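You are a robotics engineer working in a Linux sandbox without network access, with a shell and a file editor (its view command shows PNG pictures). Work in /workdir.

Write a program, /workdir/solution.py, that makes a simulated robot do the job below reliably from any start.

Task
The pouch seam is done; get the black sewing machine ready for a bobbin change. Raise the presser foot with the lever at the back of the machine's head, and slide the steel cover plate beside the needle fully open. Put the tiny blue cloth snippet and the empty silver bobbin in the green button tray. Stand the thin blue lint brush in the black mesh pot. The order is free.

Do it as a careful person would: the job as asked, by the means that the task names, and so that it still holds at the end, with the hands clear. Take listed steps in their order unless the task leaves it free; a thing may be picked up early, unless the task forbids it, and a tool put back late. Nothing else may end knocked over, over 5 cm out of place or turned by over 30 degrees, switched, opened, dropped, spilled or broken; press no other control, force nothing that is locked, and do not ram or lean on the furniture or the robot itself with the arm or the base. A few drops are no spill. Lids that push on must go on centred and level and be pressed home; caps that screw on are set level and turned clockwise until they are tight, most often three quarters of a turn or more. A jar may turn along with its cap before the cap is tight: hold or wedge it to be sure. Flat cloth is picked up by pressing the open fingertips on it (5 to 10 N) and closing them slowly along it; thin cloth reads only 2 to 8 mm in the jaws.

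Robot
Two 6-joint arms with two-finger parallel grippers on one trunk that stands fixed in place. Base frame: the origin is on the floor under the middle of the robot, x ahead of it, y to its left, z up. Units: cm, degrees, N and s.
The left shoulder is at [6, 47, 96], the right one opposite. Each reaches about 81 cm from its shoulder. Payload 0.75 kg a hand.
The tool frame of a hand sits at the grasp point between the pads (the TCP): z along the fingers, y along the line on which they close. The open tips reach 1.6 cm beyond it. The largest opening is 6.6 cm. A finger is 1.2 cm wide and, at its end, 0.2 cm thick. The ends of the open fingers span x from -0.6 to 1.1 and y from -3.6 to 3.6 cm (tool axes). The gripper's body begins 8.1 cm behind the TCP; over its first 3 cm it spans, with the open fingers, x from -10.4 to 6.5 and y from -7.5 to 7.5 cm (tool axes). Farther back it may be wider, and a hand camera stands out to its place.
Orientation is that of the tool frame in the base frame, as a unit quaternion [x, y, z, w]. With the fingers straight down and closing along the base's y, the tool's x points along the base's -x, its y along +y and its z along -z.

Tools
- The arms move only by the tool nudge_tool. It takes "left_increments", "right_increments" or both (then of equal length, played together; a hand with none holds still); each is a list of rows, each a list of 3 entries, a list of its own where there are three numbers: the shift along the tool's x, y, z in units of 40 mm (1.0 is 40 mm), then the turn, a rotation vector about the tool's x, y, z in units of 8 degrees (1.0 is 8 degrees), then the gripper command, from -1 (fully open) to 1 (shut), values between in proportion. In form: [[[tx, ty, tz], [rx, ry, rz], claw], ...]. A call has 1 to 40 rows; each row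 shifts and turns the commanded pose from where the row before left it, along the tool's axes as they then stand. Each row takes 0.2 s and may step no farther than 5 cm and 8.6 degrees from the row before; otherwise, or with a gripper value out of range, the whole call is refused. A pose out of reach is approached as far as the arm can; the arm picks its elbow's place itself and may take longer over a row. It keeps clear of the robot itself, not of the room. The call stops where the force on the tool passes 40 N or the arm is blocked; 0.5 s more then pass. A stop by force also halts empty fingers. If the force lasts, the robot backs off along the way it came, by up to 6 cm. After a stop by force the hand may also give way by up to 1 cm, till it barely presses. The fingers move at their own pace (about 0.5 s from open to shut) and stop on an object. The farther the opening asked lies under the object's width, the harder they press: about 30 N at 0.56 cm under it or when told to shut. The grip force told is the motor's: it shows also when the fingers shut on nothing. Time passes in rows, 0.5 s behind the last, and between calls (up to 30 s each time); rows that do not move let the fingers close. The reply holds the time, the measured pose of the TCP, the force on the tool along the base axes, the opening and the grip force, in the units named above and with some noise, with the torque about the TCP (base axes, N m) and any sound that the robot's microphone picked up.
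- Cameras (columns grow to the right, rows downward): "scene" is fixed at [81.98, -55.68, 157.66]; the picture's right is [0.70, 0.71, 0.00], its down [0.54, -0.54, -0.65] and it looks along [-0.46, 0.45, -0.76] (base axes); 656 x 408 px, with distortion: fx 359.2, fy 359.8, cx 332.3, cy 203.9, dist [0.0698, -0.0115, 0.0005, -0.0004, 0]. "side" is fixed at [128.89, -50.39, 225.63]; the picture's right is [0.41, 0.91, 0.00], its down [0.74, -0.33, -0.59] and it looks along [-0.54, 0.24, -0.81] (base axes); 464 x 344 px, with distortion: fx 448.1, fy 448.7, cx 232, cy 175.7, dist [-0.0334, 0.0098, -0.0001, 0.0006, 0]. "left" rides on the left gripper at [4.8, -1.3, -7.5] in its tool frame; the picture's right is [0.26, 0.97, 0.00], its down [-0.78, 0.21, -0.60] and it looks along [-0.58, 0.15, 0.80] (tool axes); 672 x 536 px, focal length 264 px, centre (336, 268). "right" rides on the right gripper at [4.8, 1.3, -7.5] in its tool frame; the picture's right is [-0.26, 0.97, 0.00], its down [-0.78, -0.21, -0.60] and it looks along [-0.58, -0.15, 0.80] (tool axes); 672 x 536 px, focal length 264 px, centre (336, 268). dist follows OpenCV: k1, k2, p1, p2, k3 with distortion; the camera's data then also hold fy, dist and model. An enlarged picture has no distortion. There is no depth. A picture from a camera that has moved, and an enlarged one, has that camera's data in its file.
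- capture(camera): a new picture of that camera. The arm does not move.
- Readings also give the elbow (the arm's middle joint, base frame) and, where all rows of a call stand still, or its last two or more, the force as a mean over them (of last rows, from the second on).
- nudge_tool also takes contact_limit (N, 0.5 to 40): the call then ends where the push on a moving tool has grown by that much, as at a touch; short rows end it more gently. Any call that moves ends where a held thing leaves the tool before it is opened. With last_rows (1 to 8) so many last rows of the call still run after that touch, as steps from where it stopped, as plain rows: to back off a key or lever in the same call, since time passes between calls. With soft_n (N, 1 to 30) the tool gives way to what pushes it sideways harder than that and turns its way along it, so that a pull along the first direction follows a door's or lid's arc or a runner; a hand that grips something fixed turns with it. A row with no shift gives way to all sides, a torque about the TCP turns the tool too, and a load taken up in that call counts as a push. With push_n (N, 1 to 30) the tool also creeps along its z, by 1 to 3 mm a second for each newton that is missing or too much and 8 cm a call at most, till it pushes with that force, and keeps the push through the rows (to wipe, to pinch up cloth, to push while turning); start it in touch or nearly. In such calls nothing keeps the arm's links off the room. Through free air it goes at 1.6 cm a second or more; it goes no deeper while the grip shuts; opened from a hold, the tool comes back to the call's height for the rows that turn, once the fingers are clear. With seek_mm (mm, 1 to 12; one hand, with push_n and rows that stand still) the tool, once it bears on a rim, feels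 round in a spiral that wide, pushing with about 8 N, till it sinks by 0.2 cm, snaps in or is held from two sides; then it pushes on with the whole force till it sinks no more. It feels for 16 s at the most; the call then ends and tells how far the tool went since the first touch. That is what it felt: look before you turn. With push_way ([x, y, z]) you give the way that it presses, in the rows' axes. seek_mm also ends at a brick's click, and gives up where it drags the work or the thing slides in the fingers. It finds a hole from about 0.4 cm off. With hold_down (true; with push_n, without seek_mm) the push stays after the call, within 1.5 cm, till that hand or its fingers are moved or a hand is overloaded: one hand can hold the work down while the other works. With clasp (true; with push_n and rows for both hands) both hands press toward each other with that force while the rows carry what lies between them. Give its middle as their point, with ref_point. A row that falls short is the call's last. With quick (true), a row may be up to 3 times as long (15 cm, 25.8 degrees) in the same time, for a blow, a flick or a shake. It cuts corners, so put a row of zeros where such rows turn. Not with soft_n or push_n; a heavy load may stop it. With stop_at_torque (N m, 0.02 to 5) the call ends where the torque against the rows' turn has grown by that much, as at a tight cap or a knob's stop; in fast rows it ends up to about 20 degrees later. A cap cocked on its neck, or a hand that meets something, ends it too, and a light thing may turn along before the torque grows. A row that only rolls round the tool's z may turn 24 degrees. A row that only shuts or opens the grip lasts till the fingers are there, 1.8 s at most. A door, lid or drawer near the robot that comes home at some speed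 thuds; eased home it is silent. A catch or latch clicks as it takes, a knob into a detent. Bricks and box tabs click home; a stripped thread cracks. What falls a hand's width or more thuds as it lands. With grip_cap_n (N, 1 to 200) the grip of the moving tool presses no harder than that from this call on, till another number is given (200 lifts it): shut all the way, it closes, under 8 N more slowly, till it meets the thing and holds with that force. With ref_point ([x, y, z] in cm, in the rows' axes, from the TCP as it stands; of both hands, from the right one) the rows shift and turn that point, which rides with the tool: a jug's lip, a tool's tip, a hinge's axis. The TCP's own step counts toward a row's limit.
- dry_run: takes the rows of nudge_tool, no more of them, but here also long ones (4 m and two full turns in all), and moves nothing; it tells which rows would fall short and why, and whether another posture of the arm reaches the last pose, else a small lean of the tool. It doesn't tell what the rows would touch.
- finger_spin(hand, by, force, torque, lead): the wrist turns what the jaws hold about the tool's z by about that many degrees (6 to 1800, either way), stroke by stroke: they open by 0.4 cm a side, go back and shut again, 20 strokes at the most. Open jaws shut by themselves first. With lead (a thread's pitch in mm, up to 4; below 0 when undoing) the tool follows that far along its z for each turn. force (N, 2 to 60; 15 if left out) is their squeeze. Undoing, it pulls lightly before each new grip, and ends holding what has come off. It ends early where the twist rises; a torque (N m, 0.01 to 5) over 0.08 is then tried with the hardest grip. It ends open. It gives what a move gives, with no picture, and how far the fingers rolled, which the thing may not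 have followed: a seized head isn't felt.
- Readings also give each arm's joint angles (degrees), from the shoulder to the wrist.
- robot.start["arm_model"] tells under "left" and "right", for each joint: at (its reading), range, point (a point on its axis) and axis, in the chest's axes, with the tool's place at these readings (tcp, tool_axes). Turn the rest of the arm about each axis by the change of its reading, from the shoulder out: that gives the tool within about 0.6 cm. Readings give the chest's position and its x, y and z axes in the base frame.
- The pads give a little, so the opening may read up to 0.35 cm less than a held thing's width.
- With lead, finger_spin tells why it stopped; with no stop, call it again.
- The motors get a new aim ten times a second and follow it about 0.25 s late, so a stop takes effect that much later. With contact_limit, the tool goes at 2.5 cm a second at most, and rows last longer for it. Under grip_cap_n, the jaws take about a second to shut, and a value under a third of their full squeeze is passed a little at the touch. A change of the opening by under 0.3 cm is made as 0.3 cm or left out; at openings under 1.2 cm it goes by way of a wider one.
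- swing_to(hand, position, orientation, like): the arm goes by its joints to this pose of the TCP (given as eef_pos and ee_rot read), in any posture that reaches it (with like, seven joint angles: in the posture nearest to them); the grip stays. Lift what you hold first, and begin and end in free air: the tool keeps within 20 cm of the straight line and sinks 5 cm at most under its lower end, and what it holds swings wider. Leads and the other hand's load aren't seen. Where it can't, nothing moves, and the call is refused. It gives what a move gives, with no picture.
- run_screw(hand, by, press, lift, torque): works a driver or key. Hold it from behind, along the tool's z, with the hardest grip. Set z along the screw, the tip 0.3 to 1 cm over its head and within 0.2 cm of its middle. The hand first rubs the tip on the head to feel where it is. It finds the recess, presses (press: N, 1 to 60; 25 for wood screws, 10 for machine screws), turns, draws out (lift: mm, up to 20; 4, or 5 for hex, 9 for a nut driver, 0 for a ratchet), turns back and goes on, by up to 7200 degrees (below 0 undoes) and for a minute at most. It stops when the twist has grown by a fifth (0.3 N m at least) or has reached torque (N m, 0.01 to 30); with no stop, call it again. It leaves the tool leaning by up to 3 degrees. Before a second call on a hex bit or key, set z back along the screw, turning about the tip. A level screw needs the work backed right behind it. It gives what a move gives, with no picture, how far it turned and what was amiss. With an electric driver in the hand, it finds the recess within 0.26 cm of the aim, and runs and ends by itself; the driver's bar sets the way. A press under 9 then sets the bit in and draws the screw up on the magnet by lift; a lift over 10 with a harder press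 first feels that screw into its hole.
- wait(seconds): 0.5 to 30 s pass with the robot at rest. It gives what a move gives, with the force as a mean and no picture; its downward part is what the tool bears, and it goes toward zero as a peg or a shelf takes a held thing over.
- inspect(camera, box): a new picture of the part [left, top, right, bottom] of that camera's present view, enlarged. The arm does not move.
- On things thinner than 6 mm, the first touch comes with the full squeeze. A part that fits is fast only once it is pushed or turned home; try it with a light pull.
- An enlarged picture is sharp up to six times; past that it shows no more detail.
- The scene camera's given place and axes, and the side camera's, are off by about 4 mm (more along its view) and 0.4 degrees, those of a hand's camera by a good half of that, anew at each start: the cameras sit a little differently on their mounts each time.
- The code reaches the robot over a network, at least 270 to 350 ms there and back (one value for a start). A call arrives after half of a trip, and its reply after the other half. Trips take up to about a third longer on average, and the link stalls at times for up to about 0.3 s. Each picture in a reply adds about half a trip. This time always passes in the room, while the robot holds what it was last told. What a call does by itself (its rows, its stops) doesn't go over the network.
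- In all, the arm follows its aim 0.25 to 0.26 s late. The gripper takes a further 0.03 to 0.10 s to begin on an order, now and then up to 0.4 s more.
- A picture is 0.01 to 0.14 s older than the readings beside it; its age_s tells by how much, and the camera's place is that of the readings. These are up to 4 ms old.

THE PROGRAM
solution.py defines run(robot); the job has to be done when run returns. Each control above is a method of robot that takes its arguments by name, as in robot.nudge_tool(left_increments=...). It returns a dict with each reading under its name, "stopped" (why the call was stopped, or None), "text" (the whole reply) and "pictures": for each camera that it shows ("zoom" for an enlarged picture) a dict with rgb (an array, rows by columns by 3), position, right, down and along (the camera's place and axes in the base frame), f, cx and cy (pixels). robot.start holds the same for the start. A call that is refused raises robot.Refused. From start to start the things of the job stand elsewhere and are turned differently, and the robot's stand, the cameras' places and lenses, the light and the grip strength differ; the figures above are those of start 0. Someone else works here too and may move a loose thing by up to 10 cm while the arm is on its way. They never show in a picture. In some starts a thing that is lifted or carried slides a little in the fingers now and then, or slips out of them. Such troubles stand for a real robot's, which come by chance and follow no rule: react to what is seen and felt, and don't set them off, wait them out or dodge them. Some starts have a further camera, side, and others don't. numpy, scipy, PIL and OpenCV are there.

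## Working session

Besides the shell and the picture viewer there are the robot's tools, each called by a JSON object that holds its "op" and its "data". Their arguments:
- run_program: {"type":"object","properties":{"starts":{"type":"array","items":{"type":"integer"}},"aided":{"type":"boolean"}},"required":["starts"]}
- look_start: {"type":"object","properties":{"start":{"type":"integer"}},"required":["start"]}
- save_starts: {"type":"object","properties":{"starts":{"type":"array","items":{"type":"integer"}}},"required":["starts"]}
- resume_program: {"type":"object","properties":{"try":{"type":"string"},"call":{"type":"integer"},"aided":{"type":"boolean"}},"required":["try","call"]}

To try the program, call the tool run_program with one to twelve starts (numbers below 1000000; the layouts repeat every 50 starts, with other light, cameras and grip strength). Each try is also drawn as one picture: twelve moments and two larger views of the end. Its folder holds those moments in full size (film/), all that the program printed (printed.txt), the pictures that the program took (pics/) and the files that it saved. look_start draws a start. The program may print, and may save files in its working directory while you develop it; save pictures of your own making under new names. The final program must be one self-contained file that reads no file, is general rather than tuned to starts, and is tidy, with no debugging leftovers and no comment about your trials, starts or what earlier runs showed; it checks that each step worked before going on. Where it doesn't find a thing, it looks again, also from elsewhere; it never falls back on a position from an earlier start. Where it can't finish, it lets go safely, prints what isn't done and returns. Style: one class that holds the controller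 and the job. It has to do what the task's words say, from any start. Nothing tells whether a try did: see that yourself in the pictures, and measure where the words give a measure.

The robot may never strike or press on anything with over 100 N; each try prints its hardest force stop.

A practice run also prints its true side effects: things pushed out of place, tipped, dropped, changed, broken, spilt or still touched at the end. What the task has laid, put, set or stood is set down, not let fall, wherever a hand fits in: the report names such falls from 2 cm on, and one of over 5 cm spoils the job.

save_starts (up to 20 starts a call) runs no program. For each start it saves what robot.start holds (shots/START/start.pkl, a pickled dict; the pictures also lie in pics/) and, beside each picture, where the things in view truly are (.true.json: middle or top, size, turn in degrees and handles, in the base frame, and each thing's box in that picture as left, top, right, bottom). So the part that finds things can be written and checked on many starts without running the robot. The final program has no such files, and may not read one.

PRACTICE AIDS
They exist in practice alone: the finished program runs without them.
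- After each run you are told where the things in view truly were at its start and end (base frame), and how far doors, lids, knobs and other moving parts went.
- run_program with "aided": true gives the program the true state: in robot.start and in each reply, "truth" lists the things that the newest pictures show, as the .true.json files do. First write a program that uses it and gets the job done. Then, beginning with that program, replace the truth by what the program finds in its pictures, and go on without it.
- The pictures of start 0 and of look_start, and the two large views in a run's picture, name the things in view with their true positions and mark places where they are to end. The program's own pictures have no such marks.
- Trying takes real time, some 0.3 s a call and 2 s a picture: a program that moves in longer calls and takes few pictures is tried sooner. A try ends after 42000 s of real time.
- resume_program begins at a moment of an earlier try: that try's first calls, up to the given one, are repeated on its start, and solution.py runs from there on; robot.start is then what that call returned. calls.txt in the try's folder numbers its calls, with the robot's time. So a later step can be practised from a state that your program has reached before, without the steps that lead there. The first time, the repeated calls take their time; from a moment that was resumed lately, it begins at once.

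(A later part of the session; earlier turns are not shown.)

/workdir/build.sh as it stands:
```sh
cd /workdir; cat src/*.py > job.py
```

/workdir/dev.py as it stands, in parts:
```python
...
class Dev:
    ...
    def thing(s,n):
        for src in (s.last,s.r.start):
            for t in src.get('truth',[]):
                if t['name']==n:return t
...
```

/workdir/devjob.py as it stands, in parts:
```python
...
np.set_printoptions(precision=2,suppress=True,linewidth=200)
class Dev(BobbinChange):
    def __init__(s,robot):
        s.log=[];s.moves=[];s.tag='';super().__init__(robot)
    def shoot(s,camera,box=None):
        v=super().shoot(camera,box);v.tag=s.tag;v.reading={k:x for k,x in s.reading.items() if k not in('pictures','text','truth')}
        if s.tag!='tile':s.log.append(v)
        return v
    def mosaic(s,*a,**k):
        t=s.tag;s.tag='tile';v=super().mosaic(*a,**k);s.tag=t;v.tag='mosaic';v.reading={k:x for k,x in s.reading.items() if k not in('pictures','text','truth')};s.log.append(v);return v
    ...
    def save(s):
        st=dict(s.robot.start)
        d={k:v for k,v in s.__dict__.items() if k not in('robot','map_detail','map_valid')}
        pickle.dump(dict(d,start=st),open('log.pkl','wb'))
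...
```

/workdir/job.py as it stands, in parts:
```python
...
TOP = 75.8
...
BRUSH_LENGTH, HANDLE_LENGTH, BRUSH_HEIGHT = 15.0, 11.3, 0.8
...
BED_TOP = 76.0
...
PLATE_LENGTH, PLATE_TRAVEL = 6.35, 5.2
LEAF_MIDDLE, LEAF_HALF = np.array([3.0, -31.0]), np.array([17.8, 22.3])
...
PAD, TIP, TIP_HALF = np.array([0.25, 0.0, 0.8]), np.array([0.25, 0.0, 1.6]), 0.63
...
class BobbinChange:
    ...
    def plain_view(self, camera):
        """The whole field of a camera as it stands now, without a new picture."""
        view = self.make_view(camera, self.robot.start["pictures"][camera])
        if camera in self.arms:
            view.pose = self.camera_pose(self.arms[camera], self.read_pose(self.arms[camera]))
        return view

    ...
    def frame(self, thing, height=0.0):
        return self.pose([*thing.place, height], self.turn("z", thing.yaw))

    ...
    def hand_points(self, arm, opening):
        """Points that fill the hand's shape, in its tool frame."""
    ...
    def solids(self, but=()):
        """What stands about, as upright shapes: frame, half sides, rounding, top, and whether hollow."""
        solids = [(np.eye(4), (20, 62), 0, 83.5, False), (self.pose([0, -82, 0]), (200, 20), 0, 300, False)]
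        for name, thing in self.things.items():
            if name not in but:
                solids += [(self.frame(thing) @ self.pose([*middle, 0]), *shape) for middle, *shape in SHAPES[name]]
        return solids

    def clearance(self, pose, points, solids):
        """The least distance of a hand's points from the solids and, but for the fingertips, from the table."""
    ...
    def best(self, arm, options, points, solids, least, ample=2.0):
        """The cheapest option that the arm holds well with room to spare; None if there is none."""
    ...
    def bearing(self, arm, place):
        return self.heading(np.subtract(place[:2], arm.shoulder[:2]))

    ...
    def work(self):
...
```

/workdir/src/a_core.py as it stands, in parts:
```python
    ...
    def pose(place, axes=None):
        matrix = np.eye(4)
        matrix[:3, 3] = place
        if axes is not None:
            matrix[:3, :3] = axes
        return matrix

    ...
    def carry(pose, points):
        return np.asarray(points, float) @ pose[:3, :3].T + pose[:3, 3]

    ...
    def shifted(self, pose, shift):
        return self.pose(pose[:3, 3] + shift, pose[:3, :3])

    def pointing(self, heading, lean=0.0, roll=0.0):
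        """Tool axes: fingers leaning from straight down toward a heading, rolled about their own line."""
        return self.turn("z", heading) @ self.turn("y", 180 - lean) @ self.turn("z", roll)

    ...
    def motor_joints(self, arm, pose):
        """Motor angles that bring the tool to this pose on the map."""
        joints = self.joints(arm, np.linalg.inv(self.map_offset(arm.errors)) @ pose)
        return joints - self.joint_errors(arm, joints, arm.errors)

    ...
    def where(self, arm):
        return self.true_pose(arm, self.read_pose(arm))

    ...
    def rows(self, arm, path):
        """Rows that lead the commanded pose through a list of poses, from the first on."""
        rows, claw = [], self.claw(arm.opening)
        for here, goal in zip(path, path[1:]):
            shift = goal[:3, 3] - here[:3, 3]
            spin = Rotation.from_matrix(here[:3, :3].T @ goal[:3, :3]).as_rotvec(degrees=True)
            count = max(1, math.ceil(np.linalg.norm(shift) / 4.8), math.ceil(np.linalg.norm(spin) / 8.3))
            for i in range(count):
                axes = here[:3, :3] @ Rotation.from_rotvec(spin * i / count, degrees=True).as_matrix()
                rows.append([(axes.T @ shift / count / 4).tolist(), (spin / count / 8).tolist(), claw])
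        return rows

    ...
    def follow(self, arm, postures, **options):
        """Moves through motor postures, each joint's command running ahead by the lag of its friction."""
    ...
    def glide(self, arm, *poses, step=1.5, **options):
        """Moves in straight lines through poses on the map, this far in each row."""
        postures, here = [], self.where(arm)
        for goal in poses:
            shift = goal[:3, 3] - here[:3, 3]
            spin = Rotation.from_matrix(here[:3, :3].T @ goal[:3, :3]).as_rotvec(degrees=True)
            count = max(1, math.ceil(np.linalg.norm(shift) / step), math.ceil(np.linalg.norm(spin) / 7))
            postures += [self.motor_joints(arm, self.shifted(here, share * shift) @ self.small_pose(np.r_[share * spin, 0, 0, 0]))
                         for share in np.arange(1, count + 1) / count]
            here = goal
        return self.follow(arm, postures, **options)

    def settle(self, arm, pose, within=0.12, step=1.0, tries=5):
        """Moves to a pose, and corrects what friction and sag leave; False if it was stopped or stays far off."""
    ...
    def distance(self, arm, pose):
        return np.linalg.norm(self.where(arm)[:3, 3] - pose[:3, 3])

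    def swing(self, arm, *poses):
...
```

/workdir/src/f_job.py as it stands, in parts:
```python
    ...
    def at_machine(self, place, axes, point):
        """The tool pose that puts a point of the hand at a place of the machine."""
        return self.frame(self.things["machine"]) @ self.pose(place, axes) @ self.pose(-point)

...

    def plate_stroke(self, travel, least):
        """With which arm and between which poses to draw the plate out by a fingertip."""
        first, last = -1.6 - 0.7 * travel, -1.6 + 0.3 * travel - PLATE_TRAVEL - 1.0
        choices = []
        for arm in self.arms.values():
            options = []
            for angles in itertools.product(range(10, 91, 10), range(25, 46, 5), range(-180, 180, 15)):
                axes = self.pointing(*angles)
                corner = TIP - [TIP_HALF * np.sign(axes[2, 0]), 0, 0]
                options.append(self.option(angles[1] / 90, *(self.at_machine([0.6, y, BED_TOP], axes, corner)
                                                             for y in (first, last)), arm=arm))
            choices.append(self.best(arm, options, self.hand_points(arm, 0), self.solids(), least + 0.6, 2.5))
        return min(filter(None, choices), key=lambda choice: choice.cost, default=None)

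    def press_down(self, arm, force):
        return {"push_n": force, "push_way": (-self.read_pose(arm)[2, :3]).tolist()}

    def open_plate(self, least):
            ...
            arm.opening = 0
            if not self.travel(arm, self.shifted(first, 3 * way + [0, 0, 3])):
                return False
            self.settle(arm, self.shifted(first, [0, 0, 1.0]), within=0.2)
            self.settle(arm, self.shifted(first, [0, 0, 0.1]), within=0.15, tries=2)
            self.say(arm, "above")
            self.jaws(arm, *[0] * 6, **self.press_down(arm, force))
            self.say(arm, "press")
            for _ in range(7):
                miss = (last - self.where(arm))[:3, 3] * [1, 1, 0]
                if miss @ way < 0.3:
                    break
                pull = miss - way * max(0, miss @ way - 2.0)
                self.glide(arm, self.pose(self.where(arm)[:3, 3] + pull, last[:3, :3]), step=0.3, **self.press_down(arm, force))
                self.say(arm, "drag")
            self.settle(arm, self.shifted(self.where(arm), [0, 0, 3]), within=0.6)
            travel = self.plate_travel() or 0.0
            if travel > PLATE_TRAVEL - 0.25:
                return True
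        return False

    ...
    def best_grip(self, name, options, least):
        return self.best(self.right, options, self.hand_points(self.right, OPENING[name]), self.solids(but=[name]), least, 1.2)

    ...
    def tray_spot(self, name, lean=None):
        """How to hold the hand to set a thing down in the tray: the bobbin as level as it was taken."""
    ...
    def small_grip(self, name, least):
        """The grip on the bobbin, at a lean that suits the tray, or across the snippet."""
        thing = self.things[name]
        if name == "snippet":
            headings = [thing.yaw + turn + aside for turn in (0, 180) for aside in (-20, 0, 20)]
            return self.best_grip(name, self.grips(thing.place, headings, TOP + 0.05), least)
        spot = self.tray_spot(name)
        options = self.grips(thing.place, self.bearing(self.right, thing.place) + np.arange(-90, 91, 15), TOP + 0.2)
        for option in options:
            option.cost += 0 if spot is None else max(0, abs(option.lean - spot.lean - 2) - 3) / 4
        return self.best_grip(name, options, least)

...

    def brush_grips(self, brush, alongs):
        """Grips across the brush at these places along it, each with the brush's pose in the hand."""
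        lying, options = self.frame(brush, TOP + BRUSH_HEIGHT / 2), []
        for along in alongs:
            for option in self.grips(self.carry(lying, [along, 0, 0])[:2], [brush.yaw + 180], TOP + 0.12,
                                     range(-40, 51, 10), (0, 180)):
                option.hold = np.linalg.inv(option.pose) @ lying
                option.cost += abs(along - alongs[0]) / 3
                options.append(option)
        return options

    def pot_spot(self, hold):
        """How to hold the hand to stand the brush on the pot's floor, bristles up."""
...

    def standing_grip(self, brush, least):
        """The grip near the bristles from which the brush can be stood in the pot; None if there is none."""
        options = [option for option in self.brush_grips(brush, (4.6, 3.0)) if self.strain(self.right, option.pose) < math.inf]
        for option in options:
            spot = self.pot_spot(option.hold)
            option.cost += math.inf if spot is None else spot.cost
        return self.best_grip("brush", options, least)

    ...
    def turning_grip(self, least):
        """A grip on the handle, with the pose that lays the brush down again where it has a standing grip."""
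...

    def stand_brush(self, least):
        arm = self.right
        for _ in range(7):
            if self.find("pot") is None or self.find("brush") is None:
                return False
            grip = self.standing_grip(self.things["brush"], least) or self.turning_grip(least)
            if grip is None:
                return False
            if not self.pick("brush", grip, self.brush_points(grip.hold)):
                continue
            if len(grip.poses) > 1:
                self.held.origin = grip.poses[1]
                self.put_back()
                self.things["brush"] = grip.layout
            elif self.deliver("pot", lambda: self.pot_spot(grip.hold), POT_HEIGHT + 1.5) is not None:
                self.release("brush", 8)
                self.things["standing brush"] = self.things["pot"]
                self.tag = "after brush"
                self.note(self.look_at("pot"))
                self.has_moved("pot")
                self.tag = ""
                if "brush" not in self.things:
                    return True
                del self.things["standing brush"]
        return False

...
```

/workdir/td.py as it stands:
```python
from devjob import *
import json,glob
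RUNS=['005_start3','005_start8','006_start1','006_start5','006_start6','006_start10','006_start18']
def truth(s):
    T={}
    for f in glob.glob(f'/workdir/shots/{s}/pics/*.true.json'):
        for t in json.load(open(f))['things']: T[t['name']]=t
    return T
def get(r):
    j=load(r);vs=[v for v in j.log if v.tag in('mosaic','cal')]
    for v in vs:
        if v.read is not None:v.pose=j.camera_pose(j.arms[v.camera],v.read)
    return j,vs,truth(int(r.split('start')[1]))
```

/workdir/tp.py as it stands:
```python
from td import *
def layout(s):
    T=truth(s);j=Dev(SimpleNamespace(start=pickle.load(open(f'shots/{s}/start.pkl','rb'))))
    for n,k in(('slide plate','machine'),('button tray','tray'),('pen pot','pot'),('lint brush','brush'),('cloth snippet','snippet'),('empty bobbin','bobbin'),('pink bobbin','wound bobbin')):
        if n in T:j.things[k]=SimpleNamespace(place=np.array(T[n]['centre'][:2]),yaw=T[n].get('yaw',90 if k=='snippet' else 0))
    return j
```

View /workdir/v/a.png

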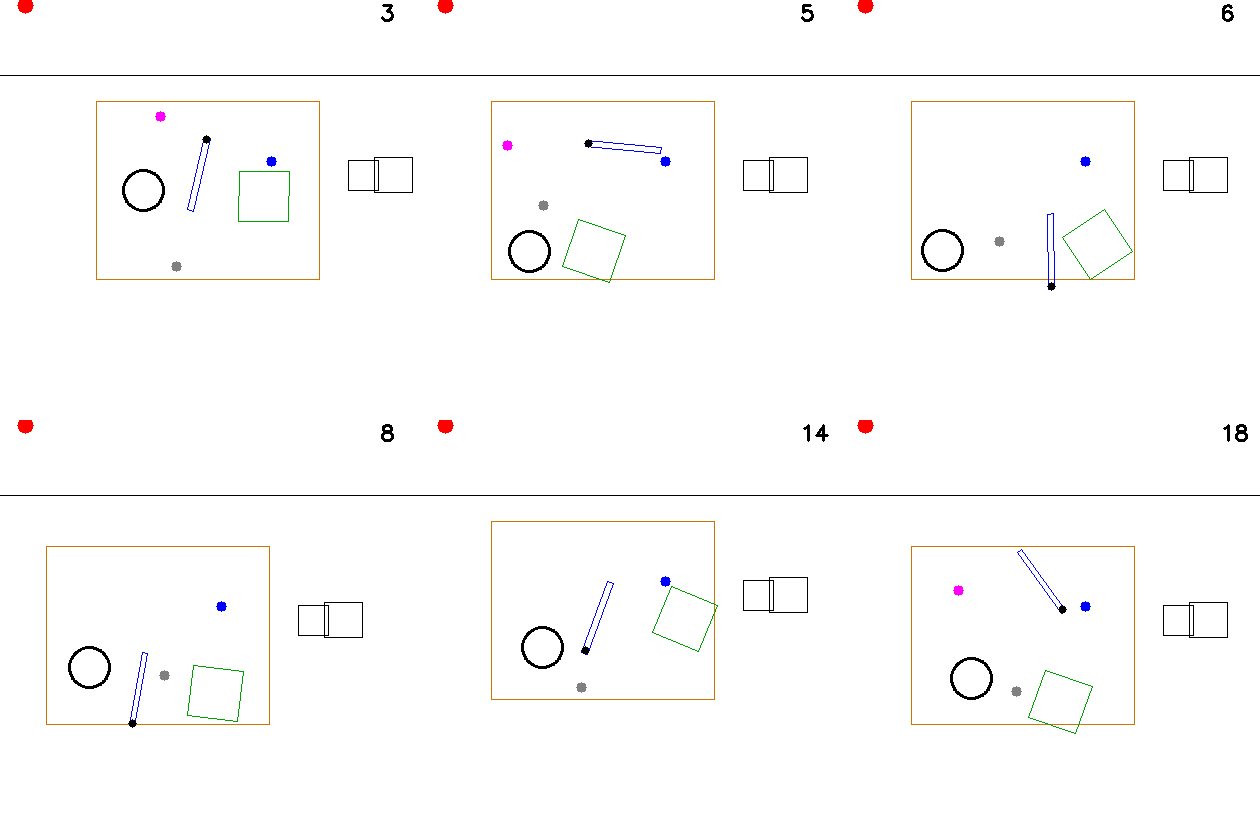

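```bash
cd /workdir; python3 - <<'E'
p='src/f_job.py';s=open(p).read()
old=s[s.index('    def plate_stroke('):s.index('    def press_down(')]
s=s.replace(old,'''    def plate_touch(self, arm, along, least, like=None):
        """The best pose with a shut fingertip on the plate's track, turned little against another."""
        options = []
        for angles in itertools.product(range(-10, 111, 10), range(10, 46, 5), range(-180, 180, 15)):
            axes = self.pointing(*angles)
            cost = angles[1] / 90 if like is None else 2 * np.sum((axes - like[:3, :3]) ** 2)
            if cost < 2:
                corner = TIP - [TIP_HALF * np.sign(axes[2, 0]), 0, 0]
                options.append(self.option(cost, self.at_machine([0.6, along, BED_TOP], axes, corner)))
        return self.best(arm, options, self.hand_points(arm, 0), self.solids(), least + 0.4, 2.5)

    def plate_stroke(self, travel, least):
        """With which arm and between which poses to draw the plate out; None if there is no way."""
        strokes = []
        for arm in self.arms.values():
            first = self.plate_touch(arm, -1.6 - 0.7 * travel, least)
            last = first and self.plate_touch(arm, -2.6 + 0.3 * travel - PLATE_TRAVEL, least, first.pose)
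            if last is not None:
                strokes.append(self.option(first.cost + last.cost, first.pose, last.pose, arm=arm, room=(first.room, last.room)))
        return min(strokes, key=lambda stroke: stroke.cost, default=None)

''')
old=s[s.index('            for _ in range(7):\n                miss'):s.index('            self.settle(arm, self.shifted(self.where(arm), [0, 0, 3]), within=0.6)')]
s=s.replace(old,'''            for share in (0.3, 0.6, 0.9, 1, 1, 1):
                goal = self.between(first, last, share)
                goal[2, 3] = self.where(arm)[2, 3]
                if self.distance(arm, goal) > 0.3:
                    self.glide(arm, goal, step=0.3, **self.press_down(arm, force))
                    self.say(arm, "drag")
''')
s=s.replace('''            headings = [thing.yaw + turn + aside for turn in (0, 180) for aside in (-20, 0, 20)]
            return self.best_grip(name, self.grips(thing.place, headings, TOP + 0.05), least)
''','''            options = self.grips(thing.place, thing.yaw + np.arange(0, 360, 15), TOP + 0.05)
            for option in options:
                option.cost += 1 - abs(option.pose[:3, 1] @ self.frame(thing)[:3, 0])
            return self.best_grip(name, options, least)
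''')
old=s[s.index('    def standing_grip('):s.index('    def stand_brush(')]
s=s.replace(old,'''    def standing_holds(self):
        """The ways to hold the brush near its bristles that let it be stood in the pot, each with its cost."""
        grips = self.brush_grips(self.things["brush"], (4.6, 3.0), range(-10, 51, 10))
        spots = [self.pot_spot(grip.hold) for grip in grips]
        return [(grip.hold, grip.cost + spot.cost) for grip, spot in zip(grips, spots) if spot is not None]

    def holding_grip(self, holds, least, *layouts):
        """The best grip that takes the brush in one of these holds, wherever of these places it lies."""
        lying = [self.frame(layout, TOP + BRUSH_HEIGHT / 2) for layout in layouts]
        return self.best_grip("brush", [self.option(cost, *(pose @ np.linalg.inv(hold) for pose in lying), hold=hold, lean=0)
                                        for hold, cost in holds], least)

    def brush_points(self, hold):
        return self.carry(hold, [[along, 0, 0] for along in np.linspace(-BRUSH_LENGTH / 2, BRUSH_LENGTH / 2, 16)])

    def free_layouts(self):
        """Free places on the leaf to lay the brush with its bristles toward the arm, the handiest first."""
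        machine, layouts = self.frame(self.things["machine"]), []
        walls = [(frame, half, rounding, math.inf, False) for frame, half, rounding, *_ in self.solids(but=["brush"])]
        for x, y, swerve in itertools.product(range(-12, 13, 3), range(-15, 16, 3), range(-90, 91, 30)):
            place = self.carry(machine, [*(LEAF_MIDDLE + [x, y]), 0])[:2]
            layout = SimpleNamespace(place=place, yaw=self.bearing(self.right, place) + 180 + swerve)
            points = self.brush_points(self.frame(layout, TOP))
            room = min(self.clearance(np.eye(4), points, walls),
                       (LEAF_HALF - np.abs(self.carry(np.linalg.inv(machine), points)[:, :2] - LEAF_MIDDLE)).min())
            layout.cost = np.linalg.norm(place - self.things["brush"].place) / 12 + abs(swerve) / 90 + max(0, 4 - room)
            if room > 2:
                layouts.append(layout)
        return sorted(layouts, key=lambda layout: layout.cost)

    def brush_grip(self, least):
        """A grip to stand the brush in the pot, or else one to lay it down turned so that there is such a grip."""
        brush, standing = self.things["brush"], self.standing_holds()
        grip = self.holding_grip(standing, least, brush)
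        if grip is not None:
            grip.layout = None
            return grip
        holds = [(grip.hold, grip.cost) for grip in self.brush_grips(brush, (0, -2.5, 2.5, -5), range(-40, 41, 10))
                 if self.best_grip("brush", [self.option(0, grip.pose)], least)]
        turns = []
        for layout in self.free_layouts():
            grip = self.holding_grip(holds, least, brush, layout)
            then = grip and self.holding_grip(standing, 0.8, layout)
            if then is not None:
                grip.layout, grip.cost = layout, grip.cost + then.cost + layout.cost
                turns.append(grip)
            if len(turns) == 20:
                break
        return min(turns, key=lambda grip: grip.cost, default=None)

''')
s=s.replace('''    def brush_grips(self, brush, alongs):''','''    def brush_grips(self, brush, alongs, leans):''').replace('''[brush.yaw + 180], TOP + 0.12,
                                     range(-40, 51, 10), (0, 180)):''','''[brush.yaw + 180], TOP + 0.12, leans, (0, 180)):''')
s=s.replace('''self.standing_grip(self.things["brush"], least) or self.turning_grip(least)''','self.brush_grip(least)')
s=s.replace("            if len(grip.poses) > 1:","            if grip.layout is not None:")
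open(p,'w').write(s)

p='src/a_core.py';s=open(p).read()
s=s.replace('''    def pointing(self''','''    def between(self, start, goal, share):
        spin = Rotation.from_matrix(start[:3, :3].T @ goal[:3, :3]).as_rotvec()
        return self.pose(start[:3, 3] + share * (goal - start)[:3, 3],
                         start[:3, :3] @ Rotation.from_rotvec(share * spin).as_matrix())

    @staticmethod
    def gap(start, goal):
        """Distance and angle between two poses."""
        cosine = (np.sum(start[:3, :3] * goal[:3, :3]) - 1) / 2
        return np.linalg.norm((goal - start)[:3, 3]), math.degrees(math.acos(np.clip(cosine, -1, 1)))

    def pointing(self''')
old=s[s.index('            shift = goal[:3, 3] - here[:3, 3]\n            spin = Rotation.from_matrix(here[:3, :3].T @ goal[:3, :3]).as_rotvec(degrees=True)\n            count = max(1, math.ceil(np.linalg.norm(shift) / step)'):s.index('            here = goal\n        return self.follow(arm, postures, **options)')]
s=s.replace(old,'''            count = max(1, math.ceil(np.divide(self.gap(here, goal), (step, 7)).max()))
            postures += [self.motor_joints(arm, self.between(here, goal, (i + 1) / count)) for i in range(count)]
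''')
s=s.replace("        return np.linalg.norm(self.where(arm)[:3, 3] - pose[:3, 3])\n","        return self.gap(self.where(arm), pose)[0]\n")
open(p,'w').write(s)
E
sh build.sh
cat > t5.py <<'E'
from tp import *
R=lambda x:np.round(x,1).tolist()
for s in map(int,sys.argv[1:]) if sys.argv[1:] else range(20):
    j=layout(s);t=time.time()
    st=j.plate_stroke(0,0.1)
    o=f"{s} {st and (st.arm.name,R(st.cost),R(st.room),R(j.gap(*st.poses)[1]))}"
    for n in('snippet','bobbin'):
        if n in j.things:
            j.things['tray'].view=j.plain_view('scene')
            g=j.small_grip(n,-1);sp=g and j.tray_spot(n,g.lean if n=='bobbin' else None)
            o+=f" {n} {g and R((g.lean,g.cost,g.room))} {sp and R((sp.lean,sp.cost,sp.room))}"
    g=j.brush_grip(0.8)
    o+=f" brush {g and R((g.cost,g.room))}"
    if g and g.layout:o+=f" turn {R(g.layout.place-j.things['brush'].place),round(g.layout.yaw-j.things['brush'].yaw)}"
    print(o,round(time.time()-t,1))
E
python3 t5.py 0 1 3 5 6 7 8 12 14 16 17 18
```

```text
0 ('right', 2.4, [2.0, 2.4], 5.0) snippet [0.0, 0.0, 4.1] [30.0, 0.9, 1.3] bobbin [30.0, 0.8, 2.9] [30.0, 1.6, 1.6] brush [0.8, 3.8] 3.6
1 ('left', 1.6, [2.0, 3.0], 18.2) snippet [5.0, 0.1, 3.5] [30.0, 1.3, 1.2] bobbin [30.0, 0.8, 2.0] [30.0, 1.8, 1.6] brush [0.8, 3.7] 4.5
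3 ('left', 1.2, [2.0, 2.5], 12.8) snippet [25.0, 0.8, 1.2] [20.0, 0.6, 1.6] bobbin [20.0, 0.5, 3.1] [20.0, 1.0, 1.4] brush [0.7, 3.8] 4.4
5 ('left', 1.6, [2.0, 3.0], 18.2) snippet [5.0, 0.3, 1.2] [10.0, 0.4, 1.6] bobbin [10.0, 0.2, 1.2] [10.0, 0.9, 1.5] brush [0.7, 3.8] 4.5
6 ('left', 1.6, [2.0, 3.0], 18.2) snippet [5.0, 0.1, 3.9] [40.0, 1.6, 1.1] bobbin [30.0, 0.8, 2.9] [30.0, 2.0, 1.4] brush [5.0, 1.1] turn ([-12.3, -8.6], 277) 4.9
7 ('left', 1.6, [2.0, 3.0], 18.2) snippet [5.0, 0.1, 3.9] [40.0, 1.8, 1.0] bobbin [40.0, 1.1, 2.3] [40.0, 2.6, 1.2] brush [3.9, 3.3] turn ([-10.2, -2.8], 264) 5.2
8 ('right', 2.4, [2.0, 2.4], 5.0) snippet [0.0, 0.1, 4.1] [30.0, 1.5, 1.2] bobbin [30.0, 0.7, 1.1] [30.0, 2.5, 1.0] brush [5.0, 0.9] turn ([-13.9, -5.1], 244) 4.7
12 ('left', 2.2, [1.7, 2.5], 11.9) snippet [15.0, 0.4, 3.5] [40.0, 3.2, 1.0] bobbin [40.0, 1.1, 2.3] [40.0, 4.5, 0.7] brush [0.8, 3.8] 3.6
14 ('left', 6.6, [1.7, 1.2], 34.6) snippet [15.0, 0.6, 1.0] [20.0, 0.7, 1.7] bobbin [20.0, 2.6, 0.4] [20.0, 0.8, 1.5] brush [1.0, 2.1] turn ([-1.6, 1.1], 241) 6.4
16 ('left', 1.1, [2.0, 2.9], 11.9) snippet [15.0, 0.5, 3.5] [40.0, 3.4, 0.9] bobbin [40.0, 1.1, 2.2] [40.0, 4.4, 0.7] brush [0.7, 2.9] 4.5
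17 ('left', 3.6, [1.6, 2.2], 20.8) snippet [0.0, 0.0, 2.7] [30.0, 0.7, 1.4] bobbin [35.0, 1.1, 1.6] [35.0, 1.3, 1.5] brush [0.8, 3.8] 4.3
18 ('left', 2.2, [1.7, 2.5], 11.9) snippet [15.0, 0.4, 2.1] [40.0, 2.1, 1.0] bobbin [40.0, 2.4, 0.4] [40.0, 3.2, 1.0] brush [1.4, 2.4] 4.3
```

```bash
cd /workdir; python3 - <<'E'
p='devjob.py';s=open(p).read()
s=s.replace('''        s.log=[];s.moves=[];s.tag='';super().__init__(robot)
''','''        s.log=[];s.moves=[];s.tag='';s.truth=None;super().__init__(Tap(robot,s))
''')
s=s.replace('''class Dev(BobbinChange):''','''class Tap:
    def __init__(s,robot,j):s._r=robot;s._j=j
    def __getattr__(s,n):
        f=getattr(s._r,n)
        if n not in('capture','inspect'):return f
        def g(**k):
            r=f(**k);s._j.truth=r.get('truth');return r
        return g
class Dev(BobbinChange):''')
s=s.replace("v=super().shoot(camera,box);v.tag=s.tag;","v=super().shoot(camera,box);v.tag=s.tag;v.truth=s.truth;v.held=s.held and s.held.name;")
open(p,'w').write(s)
E
cat > solution.py <<'E'
import sys
sys.path.insert(0,'/workdir')
from devjob import *
def run(robot):
    j=Dev(robot)
    try:
        j.work()
    finally:
        j.save()
E
cp solution.py devsol.py
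```

```text
(no output)
```

{"op": "run_program", "data": {"starts": [0,1,7], "aided": true}}

```text
start 0: the program ran to its end; ended at 427 s after 185 calls; force stops 0; side effects: none; picture: runs/011_start0/film.png
truly, at the start (base frame, cm): presser foot lever middle [39.9, 15.3, 83.9], turned to -0.0 degrees (shut 0.0, open 80.0); slide plate middle [45.0, 10.6, 75.9], slid to 0.0 (shut 0.0, open 5.2); cloth snippet middle [42.2, -7.9, 76.0], its own corners [[42.8, -8.7, 75.8], [42.5, -6.6, 75.8], [41.7, -6.5, 76.0], [41.8, -9.0, 76.2]], 100% lying open; button tray middle [61.1, -13.5, 77.1], turned 4.0 degrees; empty bobbin middle [52.5, -23.2, 76.4], turned 135.0 degrees; lint brush middle [41.2, -23.8, 76.2], turned -110.0 degrees; pen pot middle [61.2, -36.8, 80.7], turned -178.0 degrees; foot pressure screw middle [43.2, 15.4, 95.6], turned to 0.0 degrees (shut -180.0, open 180.0); thread take-up lever middle [45.0, 13.7, 92.0], slid to -0.0 (shut -3.5, open 1.2); thread tension dial middle [43.1, 12.8, 86.1], turned to 0.0 degrees (shut -120.0, open 120.0); needle bar middle [44.6, 15.1, 86.5], slid to 0.77 (shut -0.3, open 2.9); presser foot middle [43.4, 15.0, 81.6], slid to -0.0 (shut 0.0, open 1.0); navy thread spool middle [45.0, 36.8, 96.8], turned 90.0 degrees; bobbin winder lever middle [41.9, 41.2, 95.4], turned to 0.0 degrees (shut 0.0, open 50.0); winder spindle middle [46.2, 40.8, 95.0], turned to 0.0 degrees (shut 0.0, open 360.0); hand wheel middle [45.0, 46.9, 90.3], turned to -0.0 degrees (shut 0.0, open 360.0)
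truly, at the end (base frame, cm): presser foot lever middle [38.0, 15.3, 88.2], turned to 80.0 degrees (shut 0.0, open 80.0); slide plate middle [45.0, 5.4, 75.9], slid to 5.19 (shut 0.0, open 5.2); cloth snippet middle [61.5, -12.8, 76.9], its own corners [[61.9, -12.6, 76.7], [61.5, -12.2, 76.6], [60.6, -12.4, 76.7], [61.7, -13.7, 76.6]], 79% lying open; button tray middle [61.1, -13.5, 77.1], turned 4.0 degrees; empty bobbin middle [63.0, -13.1, 77.2], turned -173.0 degrees; lint brush middle [60.6, -35.9, 82.6], turned 130.0 degrees; pen pot middle [61.2, -36.8, 80.7], turned -178.0 degrees; pink bobbin middle [39.0, -35.2, 76.4], turned 90.0 degrees; pink thread spool middle [34.5, 78.0, 77.9], turned 90.0 degrees; hand crank middle [45.0, 54.8, 95.6], turned to -0.0 degrees (shut 0.0, open 360.0); black thread spool middle [32.9, 87.4, 77.9], turned 90.0 degrees; white thread spool middle [37.2, 84.4, 77.9], turned 90.0 degrees
truly, parts that move: presser foot lever turns from 0 (shut) to 80 (open) degrees: -0 at the start, -0 to 80 on the way, 80 at the end; slide plate slides from 0 (shut) to 52 (open) mm: 0 at the start, 0 to 52 on the way, 51.9 at the end; foot pressure screw turns from -180 (shut) to 180 (open) degrees: 0 at the start, 0 to 0 on the way, 0 at the end; thread take-up lever slides from -35 (shut) to 12 (open) mm: -0 at the start, -0 to -0 on the way, -0 at the end; thread tension dial turns from -120 (shut) to 120 (open) degrees: 0 at the start, 0 to 0 on the way, 0 at the end; needle bar slides from -3 (shut) to 29 (open) mm: 7.7 at the start, 7.7 to 7.7 on the way, 7.7 at the end; presser foot slides from 0 (shut) to 10 (open) mm: -0 at the start, -0 to 8.3 on the way, 8.3 at the end; bobbin winder lever turns from 0 (shut) to 50 (open)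 degrees: 0 at the start, 0 to 0 on the way, 0 at the end
 
drag t 203.3 p [46.37  3.76 77.28] F [1.2, 6.3, 19.3] w 0.0 23.1 q [49. 55. 64. 23. 29. 49.] 
drag t 205.8 p [46.35  1.79 77.33] F [12.7, 18.3, 14.1] w 0.0 22.4 q [48. 53. 66. 22. 32. 49.] 
drag t 207.3 p [46.2   1.07 77.34] F [12.7, 18.7, 15.7] w 0.0 23.2 q [47. 53. 67. 21. 33. 50.] 
plate 2.5551274807158646 5.1000000000000005
== slide the cover plate open True 233.7
grip snippet 0 0.02 4.05 [42.34 -8.54]
at [42.61 -8.43 77.45] t 271.8 p [42.63 -8.55 77.45] F [-13.2, -16.0, 5.0] w 2.16 0.1 q [47. 49. 68. -0. 62. 42.] 
press t 273.7 p [42.83 -8.3  77.45] F [-9.3, -11.0, 10.6] w 2.16 0.5 q [47. 49. 68. -0. 61. 42.] 
shut t 283.2 p [42.92 -8.08 77.45] F [-1.9, -1.5, 10.9] w 0.12 29.6 q [48. 50. 67. -0. 61. 42.] 
lifted t 286.7 p [42.62 -8.5  80.45] F [0.5, 1.0, -8.3] w 0.12 30.3 q [47. 46. 67.  0. 66. 42.] 
spot tray 0.78 1.29 [ 60.65 -14.15]
over True False t 290.8 p [ 60.14 -14.41  83.09] F [-5.9, -1.5, 6.0] w 0.11 29.9 q [32. 46. 67. -0. 36. -1.] 
down t 294.5 p [ 60.5  -14.23  79.28] F [2.4, 2.1, 4.8] w 0.11 30.4 q [32. 50. 68. -0. 31. -2.] 
== put the snippet in the tray True 301.2
grip bobbin 40 1.05 2.33 [ 52.5 -23.8]
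grip bobbin 40 1.05 1.43 [ 49.6 -18.1]
at [ 49.19 -17.64  77.79] t 342.6 p [ 49.2  -17.74  77.79] F [-8.6, -11.1, 0.7] w 3.4 0.1 q [ 49.  49.  77. -46.  62. 113.] 
shut t 343.9 p [ 49.23 -17.67  77.83] F [-3.5, -5.4, -0.1] w 1.92 29.8 q [ 49.  49.  77. -46.  62. 113.] 
lifted t 345.8 p [ 49.13 -17.62  80.56] F [14.3, 16.0, -8.1] w 1.92 30.5 q [ 49.  46.  77. -45.  65. 111.] 
spot tray 2.4 1.25 [ 60.89 -14.84]
over True False t 350.3 p [ 62.59 -13.78  83.03] F [-18.4, -13.5, 4.9] w 1.92 29.8 q [ 36.  49.  66. -32.  30.  46.] 
down t 354.1 p [ 62.54 -13.88  78.71] F [-16.1, -12.3, 7.7] w 1.92 30.1 q [ 36.  54.  66. -36.  27.  50.] 
== put the bobbin in the tray True 361.8
grip brush 0 0.76 3.81 [ 41.22 -24.32]
at [ 39.78 -28.42  77.65] t 384.6 p [ 39.84 -28.39  77.64] F [-3.2, -2.4, 3.9] w 3.0 0.1 q [ 26.  24. 118.  13.  30. -58.] 
shut t 385.9 p [ 39.75 -28.33  77.6 ] F [-5.0, -2.6, 5.4] w 1.19 29.7 q [ 26.  24. 118.  13.  30. -58.] 
lifted t 388.1 p [ 39.88 -28.65  80.67] F [3.2, 1.9, -8.7] w 1.19 29.9 q [ 26.  19. 118.  11.  35. -56.] 
spot pot 0.51 1.73 [ 61.3 -37.3]
over True False t 396.2 p [ 60.33 -36.17 100.2 ] F [2.1, 2.5, 4.6] w 1.19 30.2 q [ 33.  36.  81. -84.  79. -67.] 
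down t 401.3 p [ 60.45 -36.34  88.8 ] F [-15.7, -9.4, 5.5] w 1.19 29.8 q [ 32.  48.  83. -87.  77. -53.] 
== stand the brush in the pot True 416.5
All done.

start 1: the program ran to its end; ended at 371 s after 178 calls; force stops 0; side effects: none; picture: runs/011_start1/film.png
truly, at the start (base frame, cm): presser foot lever middle [34.9, 20.3, 83.9], turned to -0.0 degrees (shut 0.0, open 80.0); slide plate middle [40.0, 15.6, 75.9], slid to 0.0 (shut 0.0, open 5.2); cloth snippet middle [37.2, -2.9, 76.0], its own corners [[37.8, -3.7, 75.8], [37.5, -1.6, 75.8], [36.7, -1.5, 76.0], [36.8, -4.0, 76.2]], 100% lying open; button tray middle [53.8, -1.6, 77.1], turned 140.0 degrees; empty bobbin middle [40.2, -9.1, 76.4], turned 68.0 degrees; lint brush middle [39.9, -15.8, 76.2], turned -24.0 degrees; pen pot middle [37.3, -31.5, 80.7], turned -118.0 degrees; foot pressure screw middle [38.2, 20.4, 95.6], turned to 0.0 degrees (shut -180.0, open 180.0); thread take-up lever middle [40.0, 18.7, 92.0], slid to -0.0 (shut -3.5, open 1.2); thread tension dial middle [38.1, 17.8, 86.1], turned to 0.0 degrees (shut -120.0, open 120.0); needle bar middle [39.6, 20.1, 86.5], slid to 0.77 (shut -0.3, open 2.9); presser foot middle [38.4, 20.0, 81.6], slid to -0.0 (shut 0.0, open 1.0); navy thread spool middle [40.0, 41.8, 96.8], turned 90.0 degrees; bobbin winder lever middle [36.9, 46.2, 95.4], turned to 0.0 degrees (shut 0.0, open 50.0); winder spindle middle [41.2, 45.8, 95.0], turned to 0.0 degrees (shut 0.0, open 360.0); pink bobbin middle [27.1, -25.0, 76.4], turned 90.0 degrees
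truly, at the end (base frame, cm): presser foot lever middle [33.0, 20.3, 88.2], turned to 80.0 degrees (shut 0.0, open 80.0); slide plate middle [40.0, 10.4, 75.9], slid to 5.19 (shut 0.0, open 5.2); cloth snippet middle [53.3, -1.8, 76.8], its own corners [[54.1, -1.9, 76.7], [52.6, -0.8, 76.9], [52.1, -1.5, 77.1], [53.8, -2.9, 76.7]], 99% lying open; button tray middle [53.8, -1.6, 77.1], turned 140.0 degrees; empty bobbin middle [55.3, -1.3, 77.2], turned -41.0 degrees; lint brush middle [37.9, -31.4, 83.7], turned -3.0 degrees; pen pot middle [37.3, -31.5, 80.7], turned -118.0 degrees; pink bobbin middle [27.1, -25.0, 76.4], turned 90.0 degrees; table leaf middle [42.9, -15.1, 74.9], turned to -0.0 degrees (shut 0.0, open 119.0); hand crank middle [40.0, 59.8, 95.6], turned to -0.0 degrees (shut 0.0, open 360.0); bobbin winder lever middle [36.9, 46.2, 95.4], turned to 0.0 degrees (shut 0.0, open 50.0); hand wheel middle [40.0, 51.9, 90.3], turned to -0.0 degrees (shut 0.0, open 360.0); pink thread spool middle [29.5, 83.0, 77.9], turned 90.0 degrees; button middle [54.3, -5.5, 76.4], turned -3.0 degrees; winder spindle middle [41.2, 45.8, 95.0], turned to 0.0 degrees (shut 0.0, open 360.0); button middle [52.8, -3.4, 76.4], turned 34.0 degrees
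truly, parts that move: presser foot lever turns from 0 (shut) to 80 (open) degrees: -0 at the start, -0 to 80 on the way, 80 at the end; slide plate slides from 0 (shut) to 52 (open) mm: 0 at the start, 0 to 52 on the way, 51.9 at the end; foot pressure screw turns from -180 (shut) to 180 (open) degrees: 0 at the start, 0 to 0 on the way, 0 at the end; thread take-up lever slides from -35 (shut) to 12 (open) mm: -0 at the start, -0 to -0 on the way, -0 at the end; thread tension dial turns from -120 (shut) to 120 (open) degrees: 0 at the start, 0 to 0 on the way, 0 at the end; needle bar slides from -3 (shut) to 29 (open) mm: 7.7 at the start, 7.7 to 7.7 on the way, 7.7 at the end; presser foot slides from 0 (shut) to 10 (open) mm: -0 at the start, -0 to 8.3 on the way, 8.3 at the end; bobbin winder lever turns from 0 (shut) to 50 (open) degrees: 0 at the start, 0 to 0 on the way, 0 at the end
0.0 25.9 q [ 56.  53.  66. -26.  75. -63.] 
drag t 186.5 p [40.77  9.4  77.75] F [3.2, -2.1, 17.9] w 0.0 25.8 q [ 57.  53.  65. -25.  72. -64.] 
drag t 188.0 p [40.76  9.36 77.75] F [8.0, -2.8, 16.6] w 0.0 25.8 q [ 57.  53.  65. -25.  72. -65.] 
drag t 189.4 p [40.44  8.77 77.76] F [8.4, -3.0, 16.9] w 0.0 25.5 q [ 58.  52.  65. -24.  71. -65.] 
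plate 2.5652036963009075 5.3500000000000005
== slide the cover plate open True 200.8
grip snippet 5 0.2 3.82 [37.24 -1.9 ]
at [37.37 -1.95 77.52] t 243.6 p [37.54 -1.84 77.87] F [-4.8, -4.2, 8.8] w 2.16 0.2 q [56. 49. 68. -5. 60. 40.] 
press t 245.4 p [37.54 -1.84 77.86] F [-3.5, -3.0, 10.2] w 2.16 0.0 q [56. 49. 68. -5. 60. 40.] 
shut t 249.5 p [37.73 -1.9  77.87] F [-8.0, -12.6, 9.7] w 0.13 33.5 q [56. 49. 68. -5. 60. 39.] 
lifted t 252.8 p [37.23 -1.91 80.59] F [6.9, 10.0, -6.3] w 0.13 33.7 q [56. 46. 67. -5. 64. 40.] 
spot tray 1.51 1.23 [54.04 -0.6 ]
over True False t 257.3 p [52.99 -1.62 83.15] F [-16.8, -14.9, 2.2] w 0.11 33.8 q [43. 51. 58. -0. 43. -1.] 
down t 261.1 p [53.25 -1.6  79.25] F [4.1, 3.3, 4.6] w 0.11 32.6 q [43. 55. 59. -0. 37. -2.] 
== put the snippet in the tray True 268.5
grip bobbin 40 1.05 1.62 [40.2 -8.1]
at [40.3  -8.46 77.79] t 289.1 p [40.32 -8.35 77.96] F [7.4, 5.8, 9.1] w 3.36 0.1 q [  33.   48.   80.   45.   64. -117.] 
shut t 290.4 p [40.35 -8.39 77.96] F [2.1, 1.3, 9.1] w 1.89 32.8 q [  33.   48.   80.   45.   64. -117.] 
lifted t 293.5 p [40.31 -8.37 80.94] F [-1.5, -0.9, -6.3] w 1.89 33.1 q [  34.   45.   79.   43.   67. -114.] 
spot tray 2.12 1.17 [53.72 -0.44]
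over True False t 300.9 p [54.87 -0.56 82.76] F [-2.5, -3.7, 3.8] w 1.81 33.2 q [ 48.  53.  59. -30.  35.  43.] 
down t 305.6 p [54.85 -0.52 78.77] F [15.7, 17.3, -7.0] w 1.81 32.8 q [ 48.  58.  59. -33.  31.  47.] 
== put the bobbin in the tray True 315.2
grip brush 0 0.76 3.66 [ 39.9  -14.79]
at [ 44.51 -16.83  77.56] t 346.1 p [ 44.58 -16.84  77.79] F [-4.4, -5.5, 13.8] w 3.04 1.2 q [34. 45. 78.  8. 65. 53.] 
shut t 347.3 p [ 44.56 -16.85  77.79] F [-2.7, -3.6, 13.6] w 1.18 33.4 q [34. 45. 78.  8. 65. 53.] 
lifted t 350.4 p [ 44.35 -16.87  80.49] F [0.4, -1.6, -7.2] w 1.18 32.8 q [34. 42. 77.  7. 69. 54.] 
spot pot 0.51 1.81 [ 37.6 -30.6]
over True False t 358.9 p [ 38.08 -31.93 100.25] F [-3.3, -0.8, 4.6] w 1.18 33.4 q [  -7.   17.  114.   68.  100. -133.] 
down t 363.9 p [ 37.97 -31.77  89.2 ] F [-10.6, -0.4, 5.9] w 1.18 32.9 q [  -7.   33.  115.   66.   93. -150.] 
== stand the brush in the pot True 369.5
All done.

start 7: the program ran to its end; ended at 355 s after 153 calls; force stops 1, the hardest at 40 N; side effects: none; picture: runs/011_start7/film.png
truly, at the start (base frame, cm): presser foot lever middle [34.9, 20.3, 83.9], turned to -0.0 degrees (shut 0.0, open 80.0); slide plate middle [40.0, 15.6, 75.9], slid to 0.0 (shut 0.0, open 5.2); cloth snippet middle [37.2, -2.9, 76.0], its own corners [[37.8, -3.7, 75.8], [37.5, -1.6, 75.8], [36.7, -1.5, 76.0], [36.8, -4.0, 76.2]], 100% lying open; button tray middle [51.2, 2.0, 77.2], turned 100.0 degrees; empty bobbin middle [48.0, -20.8, 76.4], turned 92.0 degrees; lint brush middle [53.2, -12.6, 76.2], turned -44.0 degrees; pen pot middle [51.2, -32.2, 80.7], turned 30.0 degrees; foot pressure screw middle [38.2, 20.4, 95.6], turned to 0.0 degrees (shut -180.0, open 180.0); thread take-up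 lever middle [40.0, 18.7, 92.0], slid to -0.0 (shut -3.5, open 1.2); thread tension dial middle [38.1, 17.8, 86.1], turned to 0.0 degrees (shut -120.0, open 120.0); needle bar middle [39.6, 20.1, 86.5], slid to 0.77 (shut -0.3, open 2.9); table leaf middle [42.9, -15.1, 74.9], turned to -0.0 degrees (shut 0.0, open 119.0); presser foot middle [38.4, 20.0, 81.6], slid to -0.0 (shut 0.0, open 1.0); button middle [49.1, -1.3, 76.4], turned -43.0 degrees; pink bobbin middle [34.0, -29.4, 76.4], turned 90.0 degrees; button middle [49.3, 1.2, 76.5], turned -6.0 degrees
truly, at the end (base frame, cm): presser foot lever middle [33.0, 20.3, 88.2], turned to 80.0 degrees (shut 0.0, open 80.0); slide plate middle [40.0, 10.4, 75.9], slid to 5.18 (shut 0.0, open 5.2); cloth snippet middle [51.2, 1.8, 77.2], its own corners [[51.6, 2.0, 77.5], [51.4, 2.3, 77.0], [50.7, 2.0, 76.5], [51.3, 1.4, 76.7]], 50% lying open; button tray middle [51.2, 2.0, 77.2], turned 100.0 degrees; empty bobbin middle [53.2, 3.3, 77.3], turned 162.0 degrees; lint brush middle [53.2, -12.6, 76.2], turned -44.0 degrees; pen pot middle [51.2, -32.2, 80.7], turned 30.0 degrees; hand crank middle [40.0, 59.8, 95.6], turned to -0.0 degrees (shut 0.0, open 360.0); bobbin winder lever middle [36.9, 46.2, 95.4], turned to 0.0 degrees (shut 0.0, open 50.0); pink thread spool middle [29.5, 83.0, 77.9], turned 90.0 degrees; hand wheel middle [40.0, 51.9, 90.3], turned to -0.0 degrees (shut 0.0, open 360.0); pink bobbin middle [34.0, -29.4, 76.4], turned 90.0 degrees; winder spindle middle [41.2, 45.8, 95.0], turned to 0.0 degrees (shut 0.0, open 360.0); black thread spool middle [27.9, 92.4, 77.9], turned 90.0 degrees; white thread spool middle [32.2, 89.4, 77.9], turned 90.0 degrees; navy thread spool middle [40.0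, 41.8, 96.8], turned 90.0 degrees
truly, parts that move: presser foot lever turns from 0 (shut) to 80 (open) degrees: -0 at the start, -0 to 80 on the way, 80 at the end; slide plate slides from 0 (shut) to 52 (open) mm: 0 at the start, 0 to 52 on the way, 51.8 at the end; foot pressure screw turns from -180 (shut) to 180 (open) degrees: 0 at the start, 0 to 0 on the way, 0 at the end; thread take-up lever slides from -35 (shut) to 12 (open) mm: -0 at the start, -0 to -0 on the way, -0 at the end; thread tension dial turns from -120 (shut) to 120 (open) degrees: 0 at the start, 0 to 0 on the way, 0 at the end; needle bar slides from -3 (shut) to 29 (open) mm: 7.7 at the start, 7.7 to 7.7 on the way, 7.7 at the end; table leaf turns from 0 (shut) to 119 (open) degrees: -0 at the start, -0 to -0 on the way, -0 at the end; presser foot slides from 0 (shut) to 10 (open) mm: -0 at the start, -0 to 8.3 on the way, 8.3 at the end
= raise the presser foot True 160.1
stroke left 1.56 (np.float64(2.0156730740130087), np.float64(2.9879579310226774)) [ 0.2   0.54 -0.82] [0.51 0.66 0.55]
above t 178.5 p [40.34 13.67 77.8 ] F [-12.6, 20.0, 4.6] w 0.0 25.4 q [ 56.  53.  66. -28.  83. -62.] 
press t 180.6 p [40.52 13.35 77.42] F [-11.4, 13.2, 17.1] w 0.0 26.1 q [ 56.  54.  66. -28.  83. -61.] 
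drag t 182.6 p [40.77 11.39 77.43] F [5.6, -13.0, 16.0] w 0.0 25.9 q [ 56.  53.  66. -28.  77. -60.] 
drag t 184.2 p [40.76 10.44 77.47] F [10.0, -15.5, 16.0] w 0.0 25.9 q [ 57.  51.  69. -28.  72. -58.] 
drag t 186.6 p [40.69  8.67 77.47] F [12.5, -15.2, 16.0] w 0.0 26.0 q [ 57.  50.  70. -27.  68. -56.] 
drag t 188.1 p [40.69  8.5  77.5 ] F [12.7, -10.4, 18.0] w 0.0 26.0 q [ 57.  49.  71. -27.  66. -56.] 
drag t 189.6 p [40.39  8.2  77.51] F [-4.6, 18.8, 22.5] w 0.0 25.5 q [ 58.  50.  71. -27.  66. -56.] 
plate 2.550000294149014 5.15
== slide the cover plate open True 199.8
grip snippet 5 0.15 3.91 [37.43 -2.64]
at [37.61 -2.63 77.52] t 237.0 p [37.57 -2.62 77.57] F [-0.5, -2.2, 7.9] w 2.23 0.1 q [57. 49. 69. -8. 59. 53.] 
press t 238.8 p [37.65 -2.5  77.53] F [0.0, 0.2, 11.0] w 2.23 0.4 q [57. 49. 69. -8. 58. 53.] 
shut t 243.9 p [37.67 -2.4  77.54] F [1.3, 2.2, 10.9] w 0.14 30.3 q [57. 49. 69. -8. 58. 53.] 
lifted t 247.3 p [37.65 -2.7  80.58] F [-0.7, -2.0, -8.8] w 0.14 29.7 q [57. 46. 68. -7. 63. 53.] 
spot tray 1.86 1.03 [51.31  2.28]
over True False t 251.7 p [50.83  1.96 82.96] F [1.4, 4.0, 5.8] w 0.14 29.6 q [ 53.  51.  64. -34.  32.  46.] 
down t 255.4 p [50.83  2.03 79.22] F [-4.2, -3.5, 6.0] w 0.14 29.8 q [ 53.  54.  64. -36.  29.  49.] 
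== put the snippet in the tray True 262.9
grip bobbin 40 1.07 2.33 [ 48.3 -20.5]
at [ 47.9  -20.03  77.79] t 285.0 p [ 47.9 -20.   77.8] F [-10.6, -12.0, 5.8] w 3.39 0.0 q [ 49.  45.  86. -50.  60. 119.] 
shut t 286.3 p [ 47.97 -19.92  77.81] F [-5.4, -4.9, 4.4] w 1.91 33.1 q [ 49.  45.  86. -51.  60. 119.] 
lifted t 288.2 p [ 47.74 -19.98  80.45] F [11.1, 12.4, -9.1] w 1.91 33.2 q [ 49.  42.  87. -49.  62. 116.] 
spot tray 3.58 1.27 [51.34  2.39]
over True False t 293.2 p [53.    3.75 83.19] F [3.7, 5.6, 5.4] w 1.91 33.1 q [ 53.  57.  51. -29.  38.  40.] 
down t 297.1 p [52.85  3.53 78.78] F [1.6, 1.6, 6.3] w 1.91 32.6 q [ 53.  61.  52. -33.  33.  44.] 
== put the bobbin in the tray True 305.7
== stand the brush in the pot False 317.9
== stand the brush in the pot False 330.8
== stand the brush in the pot False 343.0
Not done: stand the brush in the pot
```

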